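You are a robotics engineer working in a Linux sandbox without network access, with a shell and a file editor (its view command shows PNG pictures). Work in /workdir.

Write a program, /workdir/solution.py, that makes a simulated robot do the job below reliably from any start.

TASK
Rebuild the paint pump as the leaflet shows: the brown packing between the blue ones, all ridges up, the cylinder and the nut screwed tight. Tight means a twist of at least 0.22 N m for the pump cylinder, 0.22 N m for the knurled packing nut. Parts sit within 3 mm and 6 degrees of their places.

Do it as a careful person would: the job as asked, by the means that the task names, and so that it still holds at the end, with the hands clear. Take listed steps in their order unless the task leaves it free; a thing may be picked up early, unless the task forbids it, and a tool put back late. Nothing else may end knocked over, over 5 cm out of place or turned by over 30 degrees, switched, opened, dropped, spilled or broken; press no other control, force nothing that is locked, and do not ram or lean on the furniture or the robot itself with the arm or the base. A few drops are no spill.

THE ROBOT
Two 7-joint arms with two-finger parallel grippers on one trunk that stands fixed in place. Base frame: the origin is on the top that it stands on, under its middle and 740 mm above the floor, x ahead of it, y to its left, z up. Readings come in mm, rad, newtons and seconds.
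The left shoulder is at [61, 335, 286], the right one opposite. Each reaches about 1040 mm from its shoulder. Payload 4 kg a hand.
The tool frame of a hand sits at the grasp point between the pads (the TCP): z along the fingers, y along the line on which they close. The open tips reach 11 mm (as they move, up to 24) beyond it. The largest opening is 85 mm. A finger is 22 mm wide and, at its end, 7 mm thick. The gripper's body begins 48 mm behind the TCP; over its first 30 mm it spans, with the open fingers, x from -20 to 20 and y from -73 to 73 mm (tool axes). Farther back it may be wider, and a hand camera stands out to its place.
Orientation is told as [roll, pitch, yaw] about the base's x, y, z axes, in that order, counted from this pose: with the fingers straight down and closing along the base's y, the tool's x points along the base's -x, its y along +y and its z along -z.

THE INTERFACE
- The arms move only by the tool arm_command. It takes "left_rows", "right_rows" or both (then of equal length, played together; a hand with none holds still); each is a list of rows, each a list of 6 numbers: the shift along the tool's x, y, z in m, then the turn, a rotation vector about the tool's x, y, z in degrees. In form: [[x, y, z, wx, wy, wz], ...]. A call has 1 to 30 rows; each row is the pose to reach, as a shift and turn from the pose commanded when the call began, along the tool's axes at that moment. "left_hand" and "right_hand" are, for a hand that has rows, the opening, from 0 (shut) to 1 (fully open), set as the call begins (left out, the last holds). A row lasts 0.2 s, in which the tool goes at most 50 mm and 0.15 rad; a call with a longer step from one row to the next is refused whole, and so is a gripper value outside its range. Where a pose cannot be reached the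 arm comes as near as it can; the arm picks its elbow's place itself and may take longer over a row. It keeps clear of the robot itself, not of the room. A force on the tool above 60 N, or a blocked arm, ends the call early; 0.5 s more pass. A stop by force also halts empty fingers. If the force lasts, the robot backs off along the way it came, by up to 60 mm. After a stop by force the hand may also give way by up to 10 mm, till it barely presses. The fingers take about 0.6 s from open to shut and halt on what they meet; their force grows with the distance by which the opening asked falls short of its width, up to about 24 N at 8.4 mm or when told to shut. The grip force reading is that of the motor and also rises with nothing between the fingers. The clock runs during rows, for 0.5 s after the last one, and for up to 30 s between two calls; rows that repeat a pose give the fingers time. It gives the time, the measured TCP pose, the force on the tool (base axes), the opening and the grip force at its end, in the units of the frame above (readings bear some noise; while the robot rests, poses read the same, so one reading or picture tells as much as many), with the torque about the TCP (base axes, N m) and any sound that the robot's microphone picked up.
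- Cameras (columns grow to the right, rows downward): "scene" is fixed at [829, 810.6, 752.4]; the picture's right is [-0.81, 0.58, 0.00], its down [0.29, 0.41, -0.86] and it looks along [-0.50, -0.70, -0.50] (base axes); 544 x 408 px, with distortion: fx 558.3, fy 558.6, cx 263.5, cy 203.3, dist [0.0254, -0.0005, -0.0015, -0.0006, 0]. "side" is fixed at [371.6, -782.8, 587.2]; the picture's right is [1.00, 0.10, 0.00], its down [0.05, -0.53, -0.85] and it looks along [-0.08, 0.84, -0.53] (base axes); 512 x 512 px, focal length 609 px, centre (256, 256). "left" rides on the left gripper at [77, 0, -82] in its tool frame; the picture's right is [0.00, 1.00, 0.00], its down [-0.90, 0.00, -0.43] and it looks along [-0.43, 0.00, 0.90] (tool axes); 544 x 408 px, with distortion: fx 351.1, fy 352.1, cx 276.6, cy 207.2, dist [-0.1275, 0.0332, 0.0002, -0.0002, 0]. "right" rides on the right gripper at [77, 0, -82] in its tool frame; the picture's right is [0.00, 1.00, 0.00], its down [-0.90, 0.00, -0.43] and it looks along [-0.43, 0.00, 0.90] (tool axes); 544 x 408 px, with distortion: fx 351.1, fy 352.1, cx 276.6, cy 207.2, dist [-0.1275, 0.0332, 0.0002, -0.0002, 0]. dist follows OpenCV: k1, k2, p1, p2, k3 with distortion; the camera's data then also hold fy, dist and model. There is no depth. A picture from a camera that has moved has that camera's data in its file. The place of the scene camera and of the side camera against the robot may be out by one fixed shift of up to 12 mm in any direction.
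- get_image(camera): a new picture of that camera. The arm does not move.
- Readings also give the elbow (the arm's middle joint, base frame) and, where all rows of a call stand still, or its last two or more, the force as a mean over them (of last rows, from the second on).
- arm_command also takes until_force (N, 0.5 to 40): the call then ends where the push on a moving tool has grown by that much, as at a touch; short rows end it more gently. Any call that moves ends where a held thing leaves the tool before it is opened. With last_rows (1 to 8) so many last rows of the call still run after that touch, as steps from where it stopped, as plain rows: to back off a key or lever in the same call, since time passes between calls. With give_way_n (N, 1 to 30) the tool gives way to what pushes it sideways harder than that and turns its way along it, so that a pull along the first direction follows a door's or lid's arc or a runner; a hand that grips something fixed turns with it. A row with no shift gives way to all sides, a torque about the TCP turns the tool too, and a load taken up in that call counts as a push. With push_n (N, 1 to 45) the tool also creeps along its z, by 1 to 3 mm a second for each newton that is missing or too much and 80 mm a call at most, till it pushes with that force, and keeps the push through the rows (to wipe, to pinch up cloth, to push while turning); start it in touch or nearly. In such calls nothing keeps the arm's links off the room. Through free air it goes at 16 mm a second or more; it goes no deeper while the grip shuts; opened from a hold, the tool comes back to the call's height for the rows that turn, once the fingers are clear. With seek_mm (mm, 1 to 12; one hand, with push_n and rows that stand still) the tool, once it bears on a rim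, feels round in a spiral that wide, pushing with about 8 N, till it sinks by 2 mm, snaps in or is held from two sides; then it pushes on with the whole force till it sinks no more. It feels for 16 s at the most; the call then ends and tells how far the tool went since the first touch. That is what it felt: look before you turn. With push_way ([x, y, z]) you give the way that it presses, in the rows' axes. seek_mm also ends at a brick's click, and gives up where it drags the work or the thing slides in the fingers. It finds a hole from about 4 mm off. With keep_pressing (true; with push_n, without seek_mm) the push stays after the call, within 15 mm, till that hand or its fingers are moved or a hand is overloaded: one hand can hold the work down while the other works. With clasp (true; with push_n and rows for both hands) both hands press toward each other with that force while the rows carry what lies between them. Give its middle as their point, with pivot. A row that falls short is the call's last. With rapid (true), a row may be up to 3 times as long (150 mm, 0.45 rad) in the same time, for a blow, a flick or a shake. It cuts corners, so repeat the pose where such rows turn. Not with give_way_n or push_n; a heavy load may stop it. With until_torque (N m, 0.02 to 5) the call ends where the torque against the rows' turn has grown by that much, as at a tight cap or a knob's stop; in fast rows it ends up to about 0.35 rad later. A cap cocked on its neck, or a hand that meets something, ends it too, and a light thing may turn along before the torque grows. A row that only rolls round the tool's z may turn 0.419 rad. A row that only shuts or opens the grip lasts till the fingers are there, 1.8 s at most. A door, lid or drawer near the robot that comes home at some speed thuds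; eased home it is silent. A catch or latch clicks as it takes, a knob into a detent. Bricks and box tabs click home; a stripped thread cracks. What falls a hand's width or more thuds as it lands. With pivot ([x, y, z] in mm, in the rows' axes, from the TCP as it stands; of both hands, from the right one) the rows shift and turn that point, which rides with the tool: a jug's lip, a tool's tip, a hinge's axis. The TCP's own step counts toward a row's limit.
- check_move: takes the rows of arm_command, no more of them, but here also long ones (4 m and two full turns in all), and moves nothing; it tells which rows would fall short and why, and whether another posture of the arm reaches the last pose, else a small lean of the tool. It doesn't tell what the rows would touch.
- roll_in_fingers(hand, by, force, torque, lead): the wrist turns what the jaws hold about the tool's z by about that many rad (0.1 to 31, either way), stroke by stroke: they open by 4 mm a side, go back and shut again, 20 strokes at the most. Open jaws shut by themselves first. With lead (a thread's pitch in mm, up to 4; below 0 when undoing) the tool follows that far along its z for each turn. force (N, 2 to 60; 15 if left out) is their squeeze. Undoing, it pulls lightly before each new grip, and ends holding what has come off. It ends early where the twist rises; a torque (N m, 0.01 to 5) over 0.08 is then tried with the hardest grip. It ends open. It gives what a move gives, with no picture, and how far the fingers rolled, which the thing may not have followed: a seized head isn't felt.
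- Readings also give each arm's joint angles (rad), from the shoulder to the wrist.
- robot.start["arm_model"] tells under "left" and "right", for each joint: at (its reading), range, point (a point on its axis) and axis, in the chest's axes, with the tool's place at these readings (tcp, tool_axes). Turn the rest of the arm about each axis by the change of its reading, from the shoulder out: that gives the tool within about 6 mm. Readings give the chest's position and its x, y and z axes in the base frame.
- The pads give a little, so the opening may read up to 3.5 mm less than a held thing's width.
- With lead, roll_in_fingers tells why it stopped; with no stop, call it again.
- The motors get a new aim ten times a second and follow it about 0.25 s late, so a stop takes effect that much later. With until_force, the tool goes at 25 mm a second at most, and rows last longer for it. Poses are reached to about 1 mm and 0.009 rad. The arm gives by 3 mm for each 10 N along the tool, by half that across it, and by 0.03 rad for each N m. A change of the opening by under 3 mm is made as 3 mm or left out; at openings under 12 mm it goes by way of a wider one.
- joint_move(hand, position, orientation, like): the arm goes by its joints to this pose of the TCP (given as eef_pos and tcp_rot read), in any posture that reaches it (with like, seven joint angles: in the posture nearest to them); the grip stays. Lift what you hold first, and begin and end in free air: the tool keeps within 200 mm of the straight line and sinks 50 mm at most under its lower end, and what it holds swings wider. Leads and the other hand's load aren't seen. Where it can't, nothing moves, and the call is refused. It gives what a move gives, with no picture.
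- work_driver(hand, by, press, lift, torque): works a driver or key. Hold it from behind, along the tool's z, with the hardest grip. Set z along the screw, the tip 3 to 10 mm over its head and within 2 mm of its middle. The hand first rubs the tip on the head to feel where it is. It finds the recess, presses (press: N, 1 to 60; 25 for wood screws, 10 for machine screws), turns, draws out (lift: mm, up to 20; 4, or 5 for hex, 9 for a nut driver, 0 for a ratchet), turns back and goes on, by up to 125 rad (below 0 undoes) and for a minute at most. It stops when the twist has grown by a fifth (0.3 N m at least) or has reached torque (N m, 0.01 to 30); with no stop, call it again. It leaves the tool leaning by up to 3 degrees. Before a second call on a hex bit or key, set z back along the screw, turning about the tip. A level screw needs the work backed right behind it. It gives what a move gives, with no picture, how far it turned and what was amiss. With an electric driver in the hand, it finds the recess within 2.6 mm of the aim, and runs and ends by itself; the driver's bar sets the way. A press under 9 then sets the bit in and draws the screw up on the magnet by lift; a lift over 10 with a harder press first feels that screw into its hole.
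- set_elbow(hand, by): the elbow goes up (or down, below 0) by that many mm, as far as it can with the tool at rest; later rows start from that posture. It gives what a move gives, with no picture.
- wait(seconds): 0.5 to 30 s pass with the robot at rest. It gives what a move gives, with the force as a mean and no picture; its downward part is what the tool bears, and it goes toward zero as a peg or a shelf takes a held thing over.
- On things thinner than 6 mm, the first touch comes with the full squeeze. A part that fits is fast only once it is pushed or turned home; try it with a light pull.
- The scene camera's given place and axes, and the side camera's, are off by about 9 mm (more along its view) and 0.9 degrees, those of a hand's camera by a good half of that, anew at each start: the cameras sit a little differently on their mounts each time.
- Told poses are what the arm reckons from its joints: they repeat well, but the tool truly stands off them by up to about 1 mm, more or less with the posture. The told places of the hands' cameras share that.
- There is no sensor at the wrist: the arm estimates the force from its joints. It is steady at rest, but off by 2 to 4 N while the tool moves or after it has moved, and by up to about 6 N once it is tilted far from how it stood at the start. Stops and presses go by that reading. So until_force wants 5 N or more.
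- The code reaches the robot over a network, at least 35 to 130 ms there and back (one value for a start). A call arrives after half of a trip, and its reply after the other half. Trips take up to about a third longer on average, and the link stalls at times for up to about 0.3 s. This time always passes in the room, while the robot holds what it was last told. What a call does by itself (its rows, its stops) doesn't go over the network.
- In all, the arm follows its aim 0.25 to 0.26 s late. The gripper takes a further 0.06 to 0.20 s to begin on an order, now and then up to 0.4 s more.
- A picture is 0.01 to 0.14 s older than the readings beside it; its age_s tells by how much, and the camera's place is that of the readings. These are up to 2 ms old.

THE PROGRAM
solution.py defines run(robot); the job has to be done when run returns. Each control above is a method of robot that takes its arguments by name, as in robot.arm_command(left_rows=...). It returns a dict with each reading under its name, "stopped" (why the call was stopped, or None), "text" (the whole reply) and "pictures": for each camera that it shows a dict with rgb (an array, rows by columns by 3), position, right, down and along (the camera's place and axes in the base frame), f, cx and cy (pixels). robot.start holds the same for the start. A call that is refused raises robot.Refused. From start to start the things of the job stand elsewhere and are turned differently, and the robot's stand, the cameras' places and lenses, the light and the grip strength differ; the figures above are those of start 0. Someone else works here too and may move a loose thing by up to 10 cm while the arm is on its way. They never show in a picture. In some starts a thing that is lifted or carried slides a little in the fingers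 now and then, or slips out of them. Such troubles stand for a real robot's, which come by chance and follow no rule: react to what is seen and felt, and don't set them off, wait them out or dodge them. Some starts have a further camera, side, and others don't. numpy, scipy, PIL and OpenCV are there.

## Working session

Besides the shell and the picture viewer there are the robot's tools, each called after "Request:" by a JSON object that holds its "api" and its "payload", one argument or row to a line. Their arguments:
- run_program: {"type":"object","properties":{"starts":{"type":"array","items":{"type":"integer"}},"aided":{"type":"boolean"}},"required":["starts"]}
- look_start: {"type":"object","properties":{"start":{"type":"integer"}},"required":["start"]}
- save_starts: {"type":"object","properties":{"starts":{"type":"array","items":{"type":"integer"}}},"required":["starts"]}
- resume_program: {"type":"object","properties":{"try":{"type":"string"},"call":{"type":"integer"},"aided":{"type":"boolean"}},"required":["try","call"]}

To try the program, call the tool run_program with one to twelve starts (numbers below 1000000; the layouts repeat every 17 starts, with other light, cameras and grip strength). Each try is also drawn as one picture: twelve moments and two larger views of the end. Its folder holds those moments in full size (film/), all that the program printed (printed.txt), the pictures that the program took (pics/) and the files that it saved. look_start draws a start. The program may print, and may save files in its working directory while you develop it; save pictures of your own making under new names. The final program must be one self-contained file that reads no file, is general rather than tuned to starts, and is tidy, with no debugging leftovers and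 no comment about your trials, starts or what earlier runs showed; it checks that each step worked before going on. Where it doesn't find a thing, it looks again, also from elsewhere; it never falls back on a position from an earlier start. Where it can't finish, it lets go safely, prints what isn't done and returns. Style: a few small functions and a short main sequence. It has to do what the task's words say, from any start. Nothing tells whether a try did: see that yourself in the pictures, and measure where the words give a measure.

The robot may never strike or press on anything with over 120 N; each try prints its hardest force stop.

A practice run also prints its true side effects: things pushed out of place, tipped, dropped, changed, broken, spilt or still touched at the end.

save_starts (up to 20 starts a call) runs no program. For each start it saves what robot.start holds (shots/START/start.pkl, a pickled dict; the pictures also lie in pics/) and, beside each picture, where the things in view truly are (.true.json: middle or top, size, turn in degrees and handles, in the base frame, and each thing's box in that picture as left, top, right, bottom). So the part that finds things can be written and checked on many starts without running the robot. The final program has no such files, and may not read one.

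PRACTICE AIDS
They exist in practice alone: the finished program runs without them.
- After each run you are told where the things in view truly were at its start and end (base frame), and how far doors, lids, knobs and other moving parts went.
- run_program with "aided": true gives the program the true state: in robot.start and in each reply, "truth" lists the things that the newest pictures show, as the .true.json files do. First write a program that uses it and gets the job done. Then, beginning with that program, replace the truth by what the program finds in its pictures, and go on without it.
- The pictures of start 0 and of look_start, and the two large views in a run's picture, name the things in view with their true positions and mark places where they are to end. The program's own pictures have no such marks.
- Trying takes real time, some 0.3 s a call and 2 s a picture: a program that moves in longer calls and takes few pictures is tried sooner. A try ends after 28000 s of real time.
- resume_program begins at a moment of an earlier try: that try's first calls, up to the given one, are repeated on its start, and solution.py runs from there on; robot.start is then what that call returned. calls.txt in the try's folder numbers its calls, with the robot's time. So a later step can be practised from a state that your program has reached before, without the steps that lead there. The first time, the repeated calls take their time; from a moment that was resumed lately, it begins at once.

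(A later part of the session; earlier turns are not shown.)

```bash
cd /workdir; cat dev/src/c_arm.py dev/src/d_plan.py dev/src/e_parts.py
```

```text
# ---------------------------------------------------------------- the arms' geometry

UPPER_ARM, FOREARM, HAND = 420.8, 314.4, 309.5
JOINT_LIMITS = np.array([3.054, 2.199, 3.054, 2.53, 3.054, 2.042, 3.054])
JOINT_EASE = np.array([2.5, 1.7, 2.4, 2.4, 2.2, 1.7, 1.5])  # beyond these the elbow is apt to swing
SHOULDER = {"left": np.array([60.0, 330, 286]), "right": np.array([60.0, -330, 286])}
SENSE = {"left": np.array([-1.0, 1, 1, 1, 1, 1, 1]), "right": np.array([1.0, 1, -1, 1, -1, 1, -1])}
SWIVELS = np.linspace(-0.9, 0.9, 13)
CAMERA = np.array([77.0, 0, -82])
CAMERA_TILT = 0.4456
CAMERA_AXES = spin(LEFT, -CAMERA_TILT) @ spin(UP, np.pi / 2)  # right, down and along, in the tool's frame


def tip_reach(width):
    """How far the fingertips stand beyond the TCP at an opening."""
    return np.sqrt(57.15 ** 2 - (width / 2 - 5.3) ** 2) - 33.05


def hand_axes(side, lean=0.0):
    """Fingers down, the camera toward the bearing side, the hand's top leaning that way by lean."""
    return spin(UP, side - np.pi) @ spin(LEFT, -lean) @ DOWN


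def hand_boxes(width):
    """The fingers, the gripper and its camera: lowest and highest corners in the tool's frame."""
    y = width / 2
    return np.array([[[-11, -y - 9, -15], [11, y + 9, 24]], [[-20, -y - 34, -80], [20, y + 34, -15]],
                     [[-30, -45, -95], [30, 45, -78]], [[-38, -38, -145], [38, 38, -90]],
                     [[30, -18, -125], [98, 18, -76]], [[-56, -22, -122], [-30, 22, -80]],
                     [[0, -46, -170], [78, 46, -138]]])


def skeleton(hand, joints):
    """Elbow, wrist, TCP and tool axes of postures."""
    a = (joints * SENSE[hand]).T
    upper = spin(UP, a[0]) @ spin(LEFT, a[1])
    fore = upper @ spin(UP, a[2]) @ spin(LEFT, a[3])
    axes = fore @ spin(UP, a[4]) @ spin(LEFT, a[5]) @ spin(UP, a[6] + np.pi)
    elbow = SHOULDER[hand] + UPPER_ARM * upper[..., 2]
    wrist = elbow + FOREARM * fore[..., 2]
    return elbow, wrist, wrist + HAND * axes[..., 2], axes


def postures(hand, tcp, axes):
    """The joint angles for a pose, by the elbow's swivel and by the eight ways to bend the arm."""
    reach = tcp - HAND * axes[:, 2] - SHOULDER[hand]
    span, line = length(reach), unit(reach)
    over = unit(UP - line[2] * line)
    along = (UPPER_ARM ** 2 - FOREARM ** 2 + span ** 2) / (2 * span)
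    upper = along * line + np.sqrt(UPPER_ARM ** 2 - along ** 2) * (
        np.outer(np.cos(SWIVELS), over) + np.outer(np.sin(SWIVELS), np.cross(line, over)))
    frame, angles = np.tile(np.eye(3), (len(SWIVELS), 1, 1)), []
    for link in (upper, reach - upper, axes[:, 2], -axes[:, 0]):
        x, y, z = (link[..., None] * frame).sum(axis=1).T
        angles += [np.arctan2(y, x), np.arctan2(np.hypot(x, y), z)]
        frame = frame @ spin(UP, angles[-2]) @ spin(LEFT, angles[-1])
    flips = np.array(list(product((0, 1), repeat=3))) @ np.eye(7)[1::2]
    shifts = np.pi * (np.roll(flips, 1, axis=1) + np.roll(flips, -1, axis=1))
    return wrap(np.array(angles[:7]).T[:, None] * (1 - 2 * flips) + shifts) * SENSE[hand]


def beads(a, b, radius):
    """Spheres (x, y, z, radius) that fill a rod from a to b."""
    n = int(length(np.subtract(b, a)) / (0.8 * radius)) + 2
    return np.c_[np.linspace(a, b, n), np.full(n, radius)]


def arm_beads(hand, joints):
    elbow, wrist, tcp, axes = skeleton(hand, joints)
    return np.vstack([beads(SHOULDER[hand], elbow, 56), beads(elbow, wrist, 54), beads(wrist, tcp - 170 * axes[:, 2], 50),
                      beads(tcp - 170 * axes[:, 2], tcp - 40 * axes[:, 2], 75), beads(tcp, tcp + axes @ CAMERA, 45)])


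# The mast with a fence behind it, so that the arms pass in front; its foot; the arms' own feet.
TRUNK = np.vstack([beads([-6, 0, 100], [-110, 0, 1000], 23), beads([-85, 0, 80], [-85, 0, 90], 40),
                   *(beads([x, 0, 300], [x - 60, 0, 800], 40) for x in (-120, -260)),
                   *(beads([66, y, 98], [-60, y, 84], 10) for y in (-17, 0, 17)),
                   *(beads(at(p, 22), at(0.6 * p, 62), 23) for p in 31 * toward(circle(9))),
                   *(beads(at(p, 0), p, 52) for p in SHOULDER.values())])


def rod_gap(a, b, radius, spheres):
    """The least distances from rods to a set of spheres."""
    offset, along = spheres[:, :3] - a[:, None], (b - a)[:, None]
    share = np.clip((offset * along).sum(axis=2) / (1e-6 + (along * along).sum(axis=2)), 0, 1)
    return (length(offset - share[..., None] * along) - spheres[:, 3]).min(axis=1) - radius


def hand_gap(tcp, axes, width, spheres):
    """The least distances from the hand, in several poses, to a set of spheres."""
    near = spheres[(length(spheres[:, :3] - tcp[:, None]) - spheres[:, 3]).min(axis=0) < 230]
    local, boxes = ((near[:, :3] - tcp[:, None]) @ axes)[:, :, None], hand_boxes(width)
    outside = np.maximum(np.maximum(boxes[:, 0] - local, local - boxes[:, 1]), 0)
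    return (length(outside) - near[:, 3:]).min(axis=(1, 2), initial=60)


# ---------------------------------------------------------------- keeping clear

Load = namedtuple("Load", "foot up low high radius width")  # a held thing and a rod that holds it, in the tool's frame
Stance = namedtuple("Stance", "cost tcp axes joints")
NO_LOAD = Load(*np.zeros((4, 3)), 0.0, 0.0)
NO_STANCE = Stance(np.inf, None, None, None)
SIDES = circle(24)


def ranked(stances):
    return sorted((stance for stance in stances if stance.cost < np.inf), key=lambda stance: stance.cost)


class Space:
    """Where an arm may go: clear of things and of its mate, the other arm (both given as spheres),
    and of the wall and its shelf behind the vise."""

    def __init__(self, hand, things, mate, vise, back, width, load):
        self.hand, self.spheres = hand, np.vstack([things, mate])
        self.berth = np.vstack([mate + [0, 0, 0, 14], beads(at(mate[0], 0), mate[0, :3], 57)])  # which the robot insists on
        self.vise, self.back, self.width, self.load = vise, back, width, load

    def wall_gap(self, points, radius):
        room = 490 - (points - self.vise) @ self.back
        return np.minimum(room, 0.53 * room + 0.85 * (634 - points[:, 2])) - radius

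    def headroom(self, elbow):
        return np.maximum(180 - (elbow - self.vise) @ self.back, 700 - elbow[..., 2])

    def arm_gaps(self, elbow, wrist):
        shoulder = SHOULDER[self.hand]
        return np.c_[rod_gap(shoulder + 0.4 * (elbow - shoulder), elbow, 58, self.spheres),
                     rod_gap(elbow, wrist, 56, self.spheres), self.wall_gap(elbow, 60), self.headroom(elbow)]

    def hand_gaps(self, tcp, axes):
        wrist, flange = tcp - HAND * axes[..., 2], tcp - 170 * axes[..., 2]
        _, _, low, high, radius, _ = self.load
        wall = [self.wall_gap(wrist, 55), self.wall_gap(tcp - 50 * axes[..., 2], 75), self.wall_gap(tcp + axes @ CAMERA, 30)]
        return np.c_[rod_gap(wrist, flange, 50, self.spheres), hand_gap(tcp, axes, self.width, self.spheres),
                     rod_gap(tcp + axes @ low, tcp + axes @ high, radius, self.spheres), np.min(wall, axis=0),
                     15 + 3 * hand_gap(tcp, axes, 72, self.berth)]

    def stance(self, poses, now):
        """The easiest posture for the first of some poses, from which the others can be reached."""
        def crowding(gaps):
            return np.where(gaps < 3, np.inf, (np.maximum(30 - gaps, 0) / 10) ** 2).sum(axis=-1)

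        tcp, axes = (np.array(column) for column in zip(*poses))
        spans = length(tcp - HAND * axes[..., 2] - SHOULDER[self.hand])
        if spans.min() < 258 or spans.max() > 722:
            return NO_STANCE
        gaps = self.hand_gaps(tcp, axes)
        gaps[1:][-2:, 2] = 30  # a load may touch things where it lies
        cost = crowding(gaps.min(axis=0)) + (max(spans.max() - 690, 0) / 20) ** 2
        if cost == np.inf:
            return NO_STANCE
        first, last = postures(self.hand, *poses[0]), postures(self.hand, *poses[-1])
        gaps = [self.arm_gaps(*skeleton(self.hand, joints[:, 0])[:2]) for joints in (first, last)]
        cost = cost + crowding(np.minimum(*gaps)) + SWIVELS ** 2
        nearest = np.abs(wrap(first[:, :, None] - last[:, None])).sum(axis=3).argmin(axis=2)
        last = first + wrap(np.take_along_axis(last, nearest[..., None], 1) - first)
        bent = np.maximum(np.abs(first), np.abs(last))
        strain = np.where(bent > JOINT_LIMITS - 0.05, np.inf, 3 * np.maximum(bent - JOINT_EASE, 0) ** 2)
        cost = cost[:, None] + strain.sum(axis=2) + 0.25 * np.abs(first - now).sum(axis=2)
        cost[np.abs(first - now)[..., 2] > 3] += 10
        cost[(first * now < 0)[..., [3, 5]].any(axis=2) | (np.abs(first - now)[..., 4] > 3)] = np.inf
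        cost[np.abs((first * SENSE[self.hand])[..., [0, 2]].sum(axis=2)) > 3] = np.inf  # wound round its own back
        if self.headroom(SHOULDER[self.hand] + UPPER_ARM * UP) < 20:  # the elbow can't swing over the shoulder
            cost[first[..., 1] * now[1] < 0] = np.inf
        best = np.unravel_index(cost.argmin(), cost.shape)
        return Stance(cost[best], *poses[0], first[best])

    def gaps(self, joints):
        """How far each piece of the arm stays from things on its way, and the hand from the boards."""
        elbow, wrist, tcp, axes = skeleton(self.hand, joints)
        height = np.minimum(tcp[:, 2] - 70, (tcp + axes @ self.load.low)[:, 2] - self.load.radius - 35)
        return np.c_[self.hand_gaps(tcp, axes), self.arm_gaps(elbow, wrist), height]

    def free(self, start, end):
        """Whether the way by the joints from one posture to another is clear; its ends may be close to things."""
        share = np.linspace(0, 1, int(np.abs(end - start).max() / 0.05) + 3)[:, None]
        way = start + share * (end - start)
        _, _, tcp, axes = skeleton(self.hand, way)
        stray = length(np.cross(tcp - tcp[0], unit(tcp[-1] - tcp[0] + 1e-6)))
        tilts = np.arccos(-axes[:, 2, 2].clip(-1, 1))
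        if stray.max() > 170 or tcp[:, 2].min() < tcp[[0, -1], 2].min() - 35 or tilts.max() > max(0.5, *tilts[[0, -1]]) + 0.15:
            return False
        gaps = self.gaps(way)
        return (gaps > (1 - share) * np.minimum(gaps[0], 25) + share * np.minimum(gaps[-1], 25) - 7).all()

    def routes(self, start, goal):
        """Clear ways from one posture to another, as lists of postures; the shortest come first."""
        if self.free(start, goal):
            yield [goal]
        n = 2500
        share = np.clip(CHANCE.uniform(-0.3, 1.3, (n, 1)), 0, 1)
        stops = start + share * (goal - start) + CHANCE.normal(0, 1, (n, 7)) * CHANCE.uniform(0.05, 0.5, (n, 1))
        stops[:, 6] += CHANCE.normal(0, 0.5, n)
        stops = stops[(np.abs(stops) < JOINT_LIMITS - 0.1).all(axis=1) & (np.abs(stops[:, [3, 5]]) > 0.45).all(axis=1)]
        stops = stops[skeleton(self.hand, stops)[3][:, 2, 2] < -np.cos(0.45)]
        gaps = self.gaps(np.vstack([start, goal, stops]))
        nodes = np.vstack([start, goal, stops[(gaps[2:] > np.minimum(gaps[:2].min(axis=0) + 15, 25)).all(axis=1)]])
        change = np.abs(nodes[:, None] - nodes)
        costs = (0.5 + change.max(axis=2) + 0.3 * change.sum(axis=2)) * (1 - np.eye(len(nodes)))
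        ways, spent, offers = {0: []}, np.zeros(len(nodes)), np.full_like(costs, np.inf)
        offers[0, 2:] = costs[0, 2:] + 2 * costs[2:, 1]
        for _ in range(600):
            a, b = np.unravel_index(offers.argmin(), offers.shape)
            if offers[a, b] == np.inf:
                return
            offers[a, b] = np.inf
            if not self.free(nodes[a], nodes[b]):
                continue
            if b == 1:
                yield ways[a] + [goal]
            else:
                ways[b], spent[b] = ways[a] + [nodes[b]], spent[a] + costs[a, b]
                offers[b] = spent[b] + costs[b] + 2 * costs[:, 1]
                offers[:, list(ways)] = np.inf


# ---------------------------------------------------------------- the parts

def ring(inner, height, edges=(2, 1, 3)):
    return Shape([(inner, 0), (13.87, 0), (13.87, height), (inner, height)], edges)


HOUSING = Shape([(6.25, 10), (25.7, 10), (25.7, 37.3), (18, 38), (17.9, 54.2), (14.7, 53.3), (14.6, 38.5), (6.25, 38.5)],
                [4, 2, 5, 7])
CAGE = Shape([(9.15, 0), (13.85, 0), (13.85, 23), (9.15, 23), (0, 22.9), (0, 20), (9.15, 20)], [2, 1, 3], [(13.85, 1, 22)])
BARREL = Shape([(20, 0), (24.6, 0), (24.6, 15), (19.5, 20.5), (19.6, 84), (17.9, 86), (17.9, 104), (15.3, 104),
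                (14.5, 103), (14.5, 80), (11, 78), (11, 20), (20, 20)], [6, 2, 3, 4])
PISTON = Shape([(0, 0), (10, 0), (10, 16), (6.8, 16), (6.8, 119.7), (5, 122), (0, 122)], [5, 2, 4])
CAP = Shape([(20, 0), (25, 0), (25, 18), (15, 19), (15, 26), (8.2, 26), (8.2, 16), (20, 16)], [2, 1, 4, 5])
SEAT_HOLE, BARE_HOLE = ring(5.3, 5.7, [3]), ring(6.25, 0.5, [3])
STEEL, BLACK, COBALT, GOLD = (0.06, 0.12), None, (-0.35, -0.42), (0.27, 1.0)  # log of red/green and of green/blue


class Part(namedtuple("Part", "name shape width grip tint clear laid rim past let_go home")):
    """width: between the fingers; grip: the fingertips' height over its foot; clear: the least score of its
    outline in the pump. The rest are heights of its foot: where it is laid out, first meets the pump,
    is past all that could catch it, is let go, and belongs."""

    opening = property(lambda self: self.width + 13)
    slack = property(lambda self: self.shape.height - self.grip)  # how far it can slide before it falls

    def middle(self, fix):
        return fix.foot + self.shape.height / 2 * fix.up


SEAT = Part("valve seat", ring(5.3, 5.7, (2, 1)), 27.5, 0.3, STEEL, 0.55, 19, 54, 55.5, 52, 38)
BALL = Part("valve ball", MirrorBall(8), 16, 4.5, STEEL, 0.7, 18, 54, 53, 51, 41)
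GUIDE = Part("ball guide", CAGE, 27.5, 14, (0.5, 0.9), 0.6, 9, 57, 48, 44, 44)
SEAL = Part("black seal", Torus(23.6, 4), 47, -1, BLACK, 0.55, 19, 67, 43, 39, 38)
CYLINDER = Part("pump cylinder", BARREL, 39, 68, STEEL, 0.62, 0, 67, 52.5, 47, 42)
ROD = Part("piston rod", PISTON, 13.6, 95, STEEL, 0.3, 9, 146, 77, 72, 72)
GREEN = Part("green gland", ring(7.4, 4), 27.5, -2, (-0.5, 0.58), 0, 19, 194, 185, 153, 124.5)
BLUE = Part("lower blue packing", ring(7.4, 3.6), 27.5, -2, COBALT, 0, 19, 194, 185, 153, 129)
BROWN = Part("brown packing", ring(7.4, 3.6), 27.5, -2, (0.44, 0.52), 0, 19, 194, 185, 153, 133.5)
TOP_BLUE = Part("upper blue packing", ring(7.4, 3.6), 27.5, -2, COBALT, 0, 19, 194, 185, 153, 138)
BRASS = Part("brass gland", ring(7.4, 7), 27.5, -1, GOLD, 0.4, 19, 194, 185, 153, 142.5)
NUT = Part("packing nut", CAP, 50, 7, GOLD, 0.55, 0, 194, 147, 140, 137)
PARTS = [SEAT, BALL, GUIDE, SEAL, CYLINDER, ROD, GREEN, BLUE, BROWN, TOP_BLUE, BRASS, NUT]

# The pegs and sockets of the two boards.
BOARDS = [{SEAT: (70, 0), BALL: (0, 0), GUIDE: (-70, 0), SEAL: (45, 68), ROD: (-45, 70)},
          {GREEN: (65, 0), BLUE: (-65, 70), BROWN: (0, 0), TOP_BLUE: (0, 70), BRASS: (65, 70)}]
BOARD_TOP = 9
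```

```bash
cd /workdir; cat dev/src/f_cell.py
```

```text
# ---------------------------------------------------------------- the robot at its bench

class Arm:
    def __init__(self, cell, hand):
        self.cell, self.hand = cell, hand
        self.aim = self.tcp, self.axes  # the pose last commanded
        self.mount = np.zeros(6)  # the error of the camera's mount
        self.pump = None  # the pump's axis as this arm's own camera and joints tell it
        self.load = NO_LOAD

    def reading(self, name):
        return np.array(self.cell.state[f"{self.hand}_{name}"], float)

    tcp = property(lambda self: self.reading("eef_pos"))
    joints = property(lambda self: self.reading("joint angles"))
    width = property(lambda self: float(self.reading("gripper_width")))
    axes = property(lambda self: Rotation.from_euler("xyz", self.reading("tcp_rot")).as_matrix() @ DOWN)
    other = property(lambda self: self.cell.arms["left" if self.hand == "right" else "right"])

    def call(self, control, **arguments):
        reply = self.cell.state = getattr(self.cell.robot, control)(**arguments)
        if self.width < self.load.width - 5:
            self.load, self.aim = NO_LOAD, (self.tcp, self.axes)
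            raise Slipped(f"the part slipped out of the {self.hand} hand")
        return reply

    def space(self, width=None, load=None, without=(), alone=False):
        mate = arm_beads(self.other.hand, self.other.joints)[:1 if alone else None]
        return Space(self.hand, self.cell.obstacles(without), mate, self.cell.vise, self.cell.back, width or self.width, load or self.load)

    def stances(self, space, way, leans=(0.0,), sides=SIDES):
        """The stances for the poses that way gives for the hand's axes, the easiest first."""
        return ranked(space.stance(way(hand_axes(side, lean)), self.joints) for lean in leans for side in sides)

    def travel(self, stances):
        """Go by the joints, round all that is in the way, to the first stance that can be reached."""
        for stance in stances[:4]:
            for _ in range(3):
                start = self.joints
                for route in islice(self.space().routes(start, stance.joints), 4):
                    if all(self.swing(q, *skeleton(self.hand, q)[2:]) for q in route[:-1]) and \
                            self.swing(stance.joints, stance.tcp, stance.axes):
                        return stance
                    if length(self.joints - start) > 0.05:
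                        break
                if length(self.joints - start) <= 0.05:
                    break
        raise NoWay(f"the {self.hand} arm finds no clear way")

    def swing(self, joints, tcp, axes, retreat=True):
        """Go to a posture; tells whether the arm got there. Where it meets something, it goes back and gives up."""
        origin = self.joints, self.tcp, self.axes
        try:
            reply = self.call("joint_move", hand=self.hand, position=tcp.tolist(), like=joints.tolist(),
                              orientation=Rotation.from_matrix(axes @ DOWN).as_euler("xyz").tolist())
        except self.cell.robot.Refused:
            return False
        there = not reply["stopped"] and length(self.tcp - tcp) < 4
        self.aim = (tcp, axes) if there else (self.tcp, self.axes)
        if reply["stopped"] and retreat:
            self.swing(*origin, retreat=False)
            raise NoWay(f"the {self.hand} arm meets something")
        return there

    def through(self, poses, opening=None, **options):
        """Play poses, one to a row; tells whether the call ran to its end."""
        tcp, axes = self.aim
        options[f"{self.hand}_rows"] = [
            [*(p - tcp) @ axes / 1000, *Rotation.from_matrix(axes.T @ a).as_rotvec(degrees=True)] for p, a in poses]
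        if opening is not None:
            options[f"{self.hand}_hand"] = float(np.clip(opening / 85, 0, 1))
        try:
            reply = self.call("arm_command", **options)
        except self.cell.robot.Refused as refusal:
            raise NoWay(f"the {self.hand} arm is refused a move") from refusal
        short = "out of reach" in reply["text"]
        self.aim = (self.tcp, self.axes) if short or reply["stopped"] else poses[-1]
        if short and length(self.tcp - poses[-1][0]) > 2.5:
            raise NoWay(f"the {self.hand} arm falls short")
        return not reply["stopped"]

    def move(self, tcp, axes=None, step=30.0, hold=1, **options):
        """Go in a straight line, step mm a row, and rest for hold rows."""
        here, now = self.aim
        turn = np.zeros(3) if axes is None else Rotation.from_matrix(axes @ now.T).as_rotvec()
        n = min(int(max(length(tcp - here) / step, length(turn) / 0.13)) + 1, 30 - hold)
        shares = np.minimum(np.arange(1, n + hold + 1) / n, 1)
        return self.through([(here + s * (tcp - here), turned(s * turn) @ now) for s in shares], **options)

    def settle(self, tcp, within=0.6, **options):
        """Move, and correct what is left in plan."""
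        if not self.move(tcp, **options):
            return False
        for _ in range(4):
            if apart(self.tcp, tcp) < within:
                break
            self.move(self.aim[0] + 0.7 * (tcp - self.tcp))
        return True

    def grip(self, opening, rows=3):
        self.through([self.aim] * rows, opening)

    def withdraw(self, opening):
        """Open the fingers and draw them back."""
        self.load = NO_LOAD
        with suppress(NoWay):
            self.grip(opening)
            self.move(self.aim[0] - 85 * self.aim[1][:, 2], step=20)

    def look(self):
        """A picture from the hand, with the fingers masked out."""
        view = View(self.cell.robot.get_image(camera=self.hand)["pictures"][self.hand])
        view.tcp, view.tool_axes = self.tcp, view.told[1] @ CAMERA_AXES.T
        view.told = view.tcp + view.tool_axes @ CAMERA, view.told[1]
        view.remount(self.mount)
        half, tip = self.width / 2, tip_reach(self.width)
        for side, (x, inner, outer, low, high) in product((-1, 1), (
                (11, half, half + 7, tip - 38, tip), (7, half + 5, half + 18, tip - 38, tip - 8), (20, half + 1, 75, -60, tip - 38))):
            corners = np.array(list(product((-x, x), (side * inner, side * outer), (low, high))))
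            pixels = view.project(view.tcp + corners @ view.tool_axes.T)
            cv2.fillConvexPoly(view.free, cv2.convexHull(np.round(pixels).astype(np.int32)), 0)
        view.free = cv2.erode(view.free, np.ones((5, 5), np.uint8))
        return view

    def viewpoints(self, point, distance, leans, sides, off=(0, 0)):
        """Stances with the camera at a distance from a point, which shows off its middle by off."""
        sight = CAMERA + distance * unit(CAMERA_AXES @ [*off, 1])
        return self.stances(self.space(), lambda axes: [(point - axes @ sight, axes)], leans, sides)

    def park(self):
        """Stand out of the other arm's way to the work that is left."""
        def nearness(joints):
            points = np.vstack(skeleton(self.hand, joints[None])[:3])
            return sum((max(room - min(apart(*pair) for pair in product(points, places)), 0) / 40) ** 2 for places, room in (
                ([self.cell.vise, *(lie.foot for lie in self.cell.loose.values())], 320), ([SHOULDER[self.other.hand]], 700)))

        if nearness(self.joints) > 1:
            space, stances = self.space(), []
            for radius, side in product((280, 380, 480), np.linspace(-1.8, 1.8, 13)):
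                tcp = at(SHOULDER[self.hand] + radius * toward(side), 320)
                stances += self.stances(space, lambda axes: [(tcp, axes)], sides=side + np.array([-1.3, 0, 1.3]))[:1]
            better = [s for s in stances if nearness(s.joints) < 0.7 * nearness(self.joints) - 0.5]
            with suppress(NoWay):
                self.travel(ranked(s._replace(cost=s.cost + nearness(s.joints)) for s in better))


class Cell:
    """The robot, and what it knows of the bench."""

    def __init__(self, robot):
        self.robot, self.state = robot, robot.start
        self.arms = {hand: Arm(self, hand) for hand in SHOULDER}
        self.vise, self.back = np.zeros(3), np.zeros(3)  # the housing's place, and the way to the wall
        self.leaflet = np.zeros((0, 4))
        self.laid = {}  # the feet of the parts as they were laid out
        self.loose = {}  # how the parts lie that are still to fit
        self.missed = np.zeros(3)  # the line on which the fingers last closed in vain
        self.margin = 8  # round the things that lie low
        self.top = HOUSING.height  # of the pump so far
        self.deadline = np.inf  # for the search for a part
        self.busy = None  # the arm that worked last

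    def obstacles(self, without=()):
        spheres = [TRUNK, self.leaflet]
        if HOUSING not in without:
            along = np.cross(UP, self.back)
            spheres += [beads(self.vise + 20 * UP, at(self.vise, min(self.top, 146) - 14), 26),
                        beads(at(self.vise, 40), at(self.vise, self.top - 6), 9)]
            spheres += [beads(at(self.vise + d * self.back - w * along, z), at(self.vise + d * self.back + w * along, z), r)
                        for d, w, z, r in ((-52, 62, 2, 11), (52, 62, 2, 11), (-32, 38, 18, 17), (32, 38, 18, 17))]
        for part, lie in self.loose.items():
            if part not in without:
                radius, height = part.shape.radius, part.shape.height
                spheres.append(beads(lie.foot + (height - 0.8 * radius) * lie.up, lie.foot, radius))
        for part, foot in self.laid.items():
            if part.laid and all(apart(foot, lie.foot) > 35 for lie in self.loose.values()):
                spheres.append([*foot[:2], 6, 20])  # its empty peg
        spheres = np.vstack(spheres)
        spheres[(spheres[:, 2] < 30) & (spheres[:, 3] < 26), 3] += self.margin - 8
        return spheres

    def floor(self, points):
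        """The height of what is under some points: the bench, a board or the vise's plate."""
        slabs = [(self.vise, self.back, (57, 70))]
        for middle, end in ((BALL, SEAT), (BROWN, GREEN)):
            along = unit(at(self.laid[end] - self.laid[middle], 0))
            slabs.append((self.laid[middle] + 35 * np.cross(UP, along), along, (105, 70)))
        return BOARD_TOP * np.any([(np.abs((points - middle) @ np.c_[along, np.cross(UP, along)]) < half).all(axis=-1)
                                   for middle, along, half in slabs], axis=0)

    def free_spots(self, near):
        """Places on the bare bench between the things of the job, the roomiest and nearest first."""
        places = np.array([at(p, 0) for p in (self.vise, *SHOULDER.values(), *self.laid.values())])
        spots = CHANCE.dirichlet(np.full(len(places), 0.1), 1500) @ places
        boards = [[*foot[:2], 0, 55] for part, foot in self.laid.items() if part.laid]
        cramped = [[*shoulder[:2], 50, 170] for shoulder in SHOULDER.values()]
        room = rod_gap(spots + 20 * UP, spots + 100 * UP, 0, np.vstack([self.obstacles(), boards, cramped]))
        merit, chosen = np.minimum(room, 70) - 0.05 * length(spots - near), []
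        while len(chosen) < 6:
            chosen.append(spots[merit.argmax()])
            merit -= 50 * (length(spots - chosen[-1]) < 50)
        return chosen
```

```bash
cd /workdir; cat dev/src/g_survey.py
```

```text
# ---------------------------------------------------------------- finding things

OVERHEAD, SLANTS = (0.0, -0.22, -CAMERA_TILT), (0.0, 0.15)  # the hand's leans for looking


def is_teal(colours):
    red, green, blue = np.moveaxis(colours, -1, 0)
    return (green > 1.3 * red) & (blue > 1.1 * red) & (green > blue)


def vise_guess(view):
    """The place of the largest teal patch in a picture."""
    count, _, stats, middles = cv2.connectedComponentsWithStats(is_teal(view.blurred).astype(np.uint8))
    return at(view.on_level(middles[1 + stats[1:, cv2.CC_STAT_AREA].argmax()], 12), 0) if count > 1 else None


def plate_bearing(view, vise):
    """The bearing of the short sides of the vise's plate, which stands square to the bench."""
    steps = np.arange(-110, 110, 1.5)
    points = at(vise, 8) + steps[:, None, None] * LEFT + steps[:, None] * AHEAD
    teal = is_teal(view.colours(points))
    dy, dx = np.gradient(cv2.GaussianBlur(teal.astype(float), (0, 0), 2))
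    side = np.angle(((dx + 1j * dy) ** 4).sum()) / 4
    return min(side, side + np.pi / 2, key=lambda side: np.std(points[teal] @ toward(side)))


def calibrate(arm):
    """Look at the empty housing from several sides to learn how the camera sits and where the pump is."""
    def stances(side, distance, turn, off):
        return arm.viewpoints(at(foot, 45), distance, SLANTS, [side + turn], off)

    tour = [(300, 0, (0, 0)), (260, -0.9, (0.4, -0.3)), (185, -0.9, (-0.3, -0.1)),
            (260, 0.9, (-0.4, -0.3)), (185, 0.9, (0.35, -0.1)), (180, 0, (0, 0))]
    foot, views, edges = arm.cell.vise, [], []
    side = min(SIDES, key=lambda side: sum(min([s.cost for s in stances(side, *stop)] + [20]) for stop in tour))
    for distance, turn, off in islice(tour, 12):
        fix = Fix(foot, score=0)
        with suppress(NoWay):
            arm.travel([s for more in (0, -0.3, 0.3, -0.6, 0.6) for s in stances(side, distance, turn + more, off)[:1]])
            view = arm.look()
            fix = locate(view, HOUSING, foot, 15 if views else 35, rise=16 if len(views) < 2 else 4)
        if fix.score > 0.5:
            views.append(view)
            edges.append(view.edges_near(HOUSING, fix.foot, fix.axes, 2))
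            arm.mount, foot, misfit = solve_mount(views, edges, arm.mount, foot)
        else:
            tour.append((distance / 2 + 90, 0.7 * turn, off))
        note('cal', fix.foot, round(fix.score, 2), arm.mount[:3], np.degrees(arm.mount[3:]), foot, views and round(misfit, 3))
    if len(views) < 4 or misfit > 1.2:
        raise Trouble(f"the {arm.hand} camera can't make out the housing")
    arm.mount, arm.pump, _ = solve_mount(views, [v.edges_near(HOUSING, foot, np.eye(3), 1.5) for v in views], arm.mount, foot)
    note('calibrated', arm.hand, arm.mount[:3], np.degrees(arm.mount[3:]), arm.pump, _)
    return views


def leaflet_edge(views, vise, facing):
    """The best fit of the leaflet's front edge, white behind dark, across a bearing: score, middle, bearing."""
    depths, offsets = np.arange(110, 320, 3.0), np.arange(-450, 451, 10.0)
    points = vise + depths[:, None, None] * toward(facing) + offsets[:, None] * toward(facing + np.pi / 2)
    votes = []
    for view in views:
        light = view.colours(points).min(axis=2)
        step = np.log(np.maximum(light[3:-1], light[4:]) / np.maximum(light[:-4], light[1:-3]))
        votes.append(np.nan_to_num(np.clip(step, 0, 0.6) - 0.2))
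    score = cv2.blur(np.sum(votes, axis=0).clip(-0.2, 0.4), (43, 1))[:, 21:-21]
    row, column = np.unravel_index(score.argmax(), score.shape)
    return score[row, column], points[row + 2, column + 21], facing


def circles(view, shape, level, middle, reach, count=10):
    """The places near middle where a picture shows a circle like the top of a shape whose foot is at level."""
    radius, height = shape.edges[0]
    steps = np.arange(-reach - radius, reach + radius, 1.2)
    points = at(middle, level + height) + steps[:, None, None] * LEFT + steps[:, None] * AHEAD
    pixels = view.project(points).astype(np.float32)
    plan = cv2.remap(view.smooth, pixels[..., 0], pixels[..., 1], cv2.INTER_LINEAR)
    slope = cv2.Sobel(plan, -1, 1, 0, scale=0.125) + 1j * cv2.Sobel(plan, -1, 0, 1, scale=0.125)
    turn = (slope ** 2).sum(axis=2) / ((np.abs(slope) ** 2).sum(axis=2) + 16) * view.shows(pixels)
    n = int(radius / 1.2) + 3
    offset = 1.2 * (np.arange(-n, n + 1) + 1j * np.arange(-n, n + 1)[:, None])
    kernel = np.exp(2j * np.angle(offset) - (np.abs(offset) - radius) ** 2)
    score = cv2.filter2D(turn.real.copy(), -1, kernel.real) + cv2.filter2D(turn.imag.copy(), -1, kernel.imag)
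    peaks = np.argwhere((score == cv2.dilate(score, np.ones((9, 9)))) & (score > 0.15 * np.abs(kernel).sum()))
    return [at(points[i, j], level) for i, j in sorted(peaks, key=lambda peak: -score[tuple(peak)])[:count]]


def likeness(view, part, foot, axes=np.eye(3)):
    """How well the colour round a part's top agrees with its own, from 0 to 1. Glare pales it."""
    radius, height = part.shape.edges[0]
    top = foot + (height - 1.5 * length(axes[2, :2])) * axes[:, 2]
    colours, inside = (np.log(view.colours(top + r * toward(circle(32)) @ axes.T)) for r in (radius - 2.5, radius - 7))
    if part.tint is BLACK:
        return float(((inside - colours).mean(axis=1) > 0.35).sum() / max((~np.isnan(colours[:, 0])).sum(), 12))
    tints, tint = -np.diff(colours[~np.isnan(colours[:, 0])]), np.array(part.tint)
    nearest = np.clip(tints @ tint / (tint @ tint), 0.25 if part.tint == GOLD else 0.6, 1.5)[:, None] * tint
    return float(np.exp(-(length(tints - nearest) / 0.2) ** 2).sum() / max(len(tints), 12))


def evidence(views, part, foot, axes=np.eye(3), reach=2, count=2):
    """How well the count best of some views bear out a part's outline and colour in a pose."""
    def score(view):
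        outline = view.match(part.shape if axes[2, 2] > 0.8 else part.shape.fallen, foot, reach, axes)[0]
        if part is SEAT:  # seen edge on, it looks like any grey strip
            outline = min(outline, 0.45 + 1.2 * abs(unit(view.eye - foot) @ axes[:, 2]))
        return outline if part is ROD else outline * min(0.3 + 0.9 * likeness(view, part, foot, axes), 1)

    scores = [score(view) for view in views if view.shows(view.project(foot + part.shape.height * axes[:, 2]))]
    return np.mean(sorted(scores + [0.3] * (len(scores) < count) + [0, 0])[-count:])


def sightings(views, part, vise):
    """The places round the vise where the views may show a part, as rows of x, y, z and score, the best first."""
    found = [np.zeros(4)]
    for foot in (foot for view in views for foot in circles(view, part.shape, part.laid, vise, 420)):
        if apart(foot, vise) > 55 and all(apart(foot, other) > 2 for other in found):
            found.append(np.r_[foot, evidence(views, part, foot)])
    return np.array(sorted(found, key=lambda row: -row[3]))


def match_board(board, seen):
    """Lay a board's pattern over the sightings of its parts; gives their mean score and each part's foot."""
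    best, clear = (0, {}), [part for part in board if part in seen]
    for anchor in clear:
        for x, y, _, _ in seen[anchor][:3]:
            feet = {part: [x, y, part.laid] + spin(UP, circle(720)) @ at(np.subtract(place, board[anchor]), 0)
                    for part, place in board.items()}
            score = np.mean([(seen[part][:, 3] * np.exp(-(length(feet[part][:, None] - seen[part][:, :3]) / 5) ** 2)).max(axis=1)
                             for part in clear], axis=0)
            if score.max() > best[0]:
                best = score.max(), {part: feet[part][score.argmax()] for part in board}
    return best


def glance(arm, point, distance, leans=OVERHEAD, sides=SIDES):
    """A view of a point, in a list that is empty if the arm can't get there."""
    with suppress(NoWay):
        arm.travel(arm.viewpoints(point, distance, leans, sides))
        return [arm.look()]
    return []


def views_round(arm, point, distance, leans):
    """Views of a point from up to three sides, one after the other."""
    sides = SIDES
    for _ in range(3):
        for view in glance(arm, point, distance, leans, sides):
            yield view
            sides = sides[np.cos(sides - bearing(view.tool_axes[:, 0])) < 0.6]


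def look_over(cell, point, distance):
    """Views of a point from several sides, slanting if they can be, by the arm that worked last or else the other."""
    for leans, arm in product((SLANTS, (-0.15, -0.3, -0.9)), (cell.busy, cell.busy.other)):
        if apart(point, SHOULDER[arm.hand]) < 750:
            arm.other.park()
            arm.grip(85)
            cell.busy = arm
            views = list(views_round(arm, point, distance, leans))
            if len(views) > 1:
                return views
    return []


def find_vise(cell):
    """Find the housing; gives the arm that saw it, its view and the bearing of the plate."""
    for camera in ("scene", "side", "left", "right"):
        guess = vise_guess(View(cell.robot.start["pictures"][camera])) if camera in cell.robot.start["pictures"] else None
        if guess is not None:
            arm = min(cell.arms.values(), key=lambda arm: apart(SHOULDER[arm.hand], guess) + apart(arm.tcp, guess))
            cell.vise = guess
            for view in glance(arm, guess, 430):
                fix = locate(view, HOUSING, guess, 70, rise=12)
                note('vise', guess, fix.foot, fix.score)
                if fix.score > 0.55:
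                    cell.vise = at(fix.foot, 0)
                    return arm, view, plate_bearing(view, fix.foot)
    raise Trouble("the vise is not to be seen")


def views_about(arm, plate):
    """Views of the bench to either side of the vise, then outward from over it."""
    for reach in (230, -230):
        yield from glance(arm, arm.cell.vise + reach * toward(plate + np.pi / 2), 400)
    for turn, half in product((0, 0.6, -0.6), (0, np.pi)):
        way = plate + half + turn
        yield from glance(arm, arm.cell.vise + 200 * toward(way), 400, SLANTS, way + np.pi + np.linspace(-0.6, 0.6, 7))


def find_leaflet(cell, views, plate):
    """The leaflet stands between the vise and the wall; both are to be kept clear of."""
    fits = [leaflet_edge(views, cell.vise, plate + half + turn) for half in (0, np.pi) for turn in np.linspace(-0.4, 0.4, 41)]
    score, middle, facing = max(fits, key=lambda fit: fit[0])
    note('leaflet', score, middle, np.degrees(facing), np.degrees(plate))
    if score > 0.11:
        cell.back = toward(plate) * np.sign(np.cos(facing - plate))
        half, slope = 215 * toward(facing + np.pi / 2), 0.58 * toward(facing) + UP
        cell.leaflet = np.vstack([beads(middle - half + z * slope, middle + half + z * slope, 16) + [*12 * toward(facing), 0]
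                                  for z in np.arange(0, 266, 26.0)])
    return score > 0.11


def find_parts(cell, views):
    """Note the missing parts that some views show. The ball and the rod are too faint; they are found by their board."""
    for group in [*BOARDS, [CYLINDER], [NUT]]:
        seen = {part: sightings(views, part, cell.vise) for part in group if part not in (BALL, ROD, *cell.laid)}
        if seen:
            best = seen[list(seen)[0]][0]
            score, feet = match_board(group, seen) if len(group) > 1 else (best[3], {group[0]: best[:3]})
            note('parts', round(float(score), 2), {p.name[-8:]: f.round().tolist() for p, f in feet.items()})
            if score > (0.45 if len(group) > 1 else 0.6):
                cell.laid.update(feet)
                cell.loose.update({part: Fix(foot) for part, foot in feet.items()})


def blind_spot(cell, views, tried):
    """The middle of the piece of bench round the vise that the views show least."""
    steps = product(np.arange(-200, 161, 40), np.arange(-400, 401, 40))
    points = at(cell.vise, 40) + np.array(list(steps)) @ [cell.back, np.cross(UP, cell.back)]
    seen = sum(view.shows(view.project(points)) & (length(points - view.eye) < 600) for view in views)
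    want = 0.5 ** (seen + 2 * sum(length(points - place) < 130 for place in tried))
    want *= np.exp(-(length(points - cell.vise) / 400) ** 2)
    return points[((length(points[:, None] - points) < 130) @ want).argmax()]


def survey(cell):
    """Find the vise, the leaflet and the parts, and calibrate both hands' cameras."""
    arm, view, plate = find_vise(cell)
    views, tried = [view], []
    for view in views_about(arm, plate):
        views.append(view)
        if len(views) > 2 and find_leaflet(cell, views, plate):
            break
    else:
        raise Trouble("the leaflet is not to be seen")
    arm.other.park()
    views += calibrate(arm)[:4]
    cell.vise = arm.pump
    for view in views:
        view.remount(arm.mount)
    find_leaflet(cell, views, plate)
    find_parts(cell, views)
    arm.park()
    calibrate(arm.other)
    cell.busy = arm.other
    while len(cell.laid) < len(PARTS):
        if len(tried) > 7:
            raise Trouble(f"the {next(part.name for part in PARTS if part not in cell.laid)} is not to be seen")
        tried.append(blind_spot(cell, views, tried))
        note('blind', tried[-1])
        views += look_over(cell, tried[-1], 350)
        find_parts(cell, views)


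# ---------------------------------------------------------------- finding a part that has fallen or was moved

def guesses(view, part, middle, reach):
    """Poses on the bench near middle in which a view may show a part: on either end, or on its side."""
    shape, found = part.shape, []
    for foot in circles(view, shape, 0, middle, reach):
        found.append(Fix(foot))
        if part in (NUT, CYLINDER):
            found.append(Fix(view.on_level(view.project(foot + shape.edges[0, 1] * UP), shape.height), DOWN))
    tiles = np.arange(-reach + min(reach, 50), reach, 100)
    for side, x, y in product([] if part in (BALL, SEAL) else circle(24 + 0.4 * shape.height), tiles, tiles):
        axes = spin(UP, side) @ spin(LEFT, np.pi / 2)
        centre = at(middle + [x, y, 0], shape.radius)
        if (np.abs(view.project(centre) - view.middle) < view.size / 2).all():
            shift = view.match(shape.fallen, centre - shape.height / 2 * axes[:, 2], min(reach, 55), axes)[1]
            found.append(Fix(view.on_level(view.project(centre) + shift, centre[2]) - shape.height / 2 * axes[:, 2], axes))
    return sorted(found, key=lambda fix: -evidence([view], part, fix.foot, fix.axes))


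def identify(views, part, middle, reach):
    """The poses near middle in which some views show something like a part, the clearest first.
    A level pose is preferred to one that fits a little better."""
    def weigh(centre, axes, lean):
        shape = part.shape if axes[2, 2] > 0.1 else part.shape.fallen
        fix = refine(views, shape, centre - shape.height / 2 * axes[:, 2], 3, lean, axes)
        score = evidence(views, part, fix.foot, fix.axes, 0, 3) + 0.06 * (lean == 0)
        return fix._replace(score=score * (fix.foot[2] - shape.depth(fix.up) > -5))

    found = []
    for view in views:
        tried = []
        for guess in guesses(view, part, middle, reach):
            centre, axes = part.middle(guess), guess.axes
            if len(tried) < 6 and all(apart(centre, other) > 8 or up @ guess.up < 0.8 for other, up in tried):
                tried.append((centre, guess.up))
                ray = (view.eye - centre) / (view.eye - centre)[2]
                rise = max(range(0, 40, 3), key=lambda rise: evidence(views, part, guess.foot + rise * ray, axes))
                leans = (0,) if part is BALL else (0, 0.3) if abs(guess.up[2]) > 0.5 else (0.3,)
                found += [weigh(centre + rise * ray, axes, lean) for lean in leans]
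    if found and part is not BALL:
        best = max(found, key=lambda fix: fix.score)
        found += [weigh(part.middle(best), turn @ best.axes, 0.3) for turn in turned(0.35 * toward(circle(8)))]
    return sorted(found, key=lambda fix: -fix.score)


def on_its_head(views, part, fix):
    """Whether a part whose ends have the same outline shows its underside. The guide has a cross on top;
    the crease round a packing or a gland stands over the rim on a ridge and lies under it in a groove."""
    def light(view, radius, rise=0.0):
        points = (part.shape.height + rise) * UP + radius * toward(circle(64))
        return np.log(view.colours(fix.foot + points @ fix.axes.T).sum(axis=1))

    def crease(rise):
        steps = np.nan_to_num([light(view, 11.1, rise) - light(view, 10.1, rise) for view in views])
        return 0.02 + np.abs(gaussian_filter1d(steps, 2, mode="wrap")).mean()

    note('ends', part.name, [round(float(np.nanmean(light(v, 0) - light(v, 11.5))), 2) for v in views], np.log(crease(1.2) / crease(-1.2)), [round(np.degrees(np.arccos(unit(v.eye - fix.foot) @ fix.up))) for v in views])
    if part is GUIDE:
        return np.nanmean([light(view, 0) - light(view, 11.5) for view in views]) < -0.4
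    return np.log(crease(1.2) / crease(-1.2)) < {GREEN: 0.2, BRASS: -0.25}.get(part, 0)


def at_rest(views, part, fix, last):
    """A pose with the right end up, at the height of what it rests on. On its side, a part whose ends look alike
    is taken to point as it last did."""
    if part in (GUIDE, GREEN, BLUE, BROWN, TOP_BLUE, BRASS):
        if on_its_head(views, part, fix) if fix.tilt < 1 else fix.up @ last.up < 0:
            fix = fix._replace(foot=fix.foot + part.shape.height * fix.up, axes=fix.axes @ DOWN)
    gap = min(fix.foot[2] - part.shape.depth(fix.up) - np.array([0, BOARD_TOP, part.laid]), key=abs)
    return fix._replace(foot=fix.foot - gap * (abs(gap) < 4.5) * UP)


def search(cell, part, tried):
    """Look closely where a part was last, then at what resembles it farther and farther from there.
    The pump and the places of other parts don't count, and places that were tried count for less."""
    def merit(fix):
        middle = part.middle(fix)
        if apart(middle, cell.vise) < 50 or any(apart(middle, place) < 15 for place in taken):
            return 0
        return fix.score - 0.1 * sum(apart(middle, place) < 15 for place in tried)

    taken = [lie.foot for other, lie in cell.loose.items() if other is not part]
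    taken += [foot for other, foot in cell.laid.items() if other is not part and other.laid > BOARD_TOP]
    last = cell.loose[part]
    best, seen_in, leads, checked = last._replace(score=0), [], [last], []
    places = at(last.foot, 10) + np.vstack([r * toward(circle(n)) for r, n in ((0, 1), (200, 6), (380, 10))])
    for place, enough in zip([*places, None], [0.66, *np.linspace(0.56, 0.5, 7), *[0.5] * 10]):
        for lead in leads:
            middle = part.middle(lead)
            if (lead is last or merit(best) < min(merit(lead) + 0.15, 0.66)) and all(apart(middle, p) > 15 for p in checked):
                cell.loose[part] = lead
                checked.append(middle)
                views = look_over(cell, at(middle, max(middle[2], 10)), 175 + part.shape.height / 2)
                for fix in identify(views, part, middle, 30):
                    if merit(fix) > merit(best):
                        best, seen_in = fix, views
                note('close', part.name, middle.round(), round(lead.score, 2), len(views), part.middle(best), best.tilt, round(best.score, 2), round(merit(best), 2))
        if merit(best) > enough - 0.1 * (part is CYLINDER):
            cell.loose[part] = at_rest(seen_in, part, best, last)
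            note('found', part.name, part.middle(cell.loose[part]), cell.loose[part].up)
            return
        if place is None or cell.state["clock"] > cell.deadline:
            raise Trouble(f"the {part.name} is not to be found")
        leads = [fix for fix in identify(look_over(cell, place, 300), part, place, 150) if merit(fix) > 0.38]
        note('wide', part.name, place.round(), [(part.middle(f).round().tolist(), round(float(f.score), 2)) for f in leads[:1]], len(leads))
```

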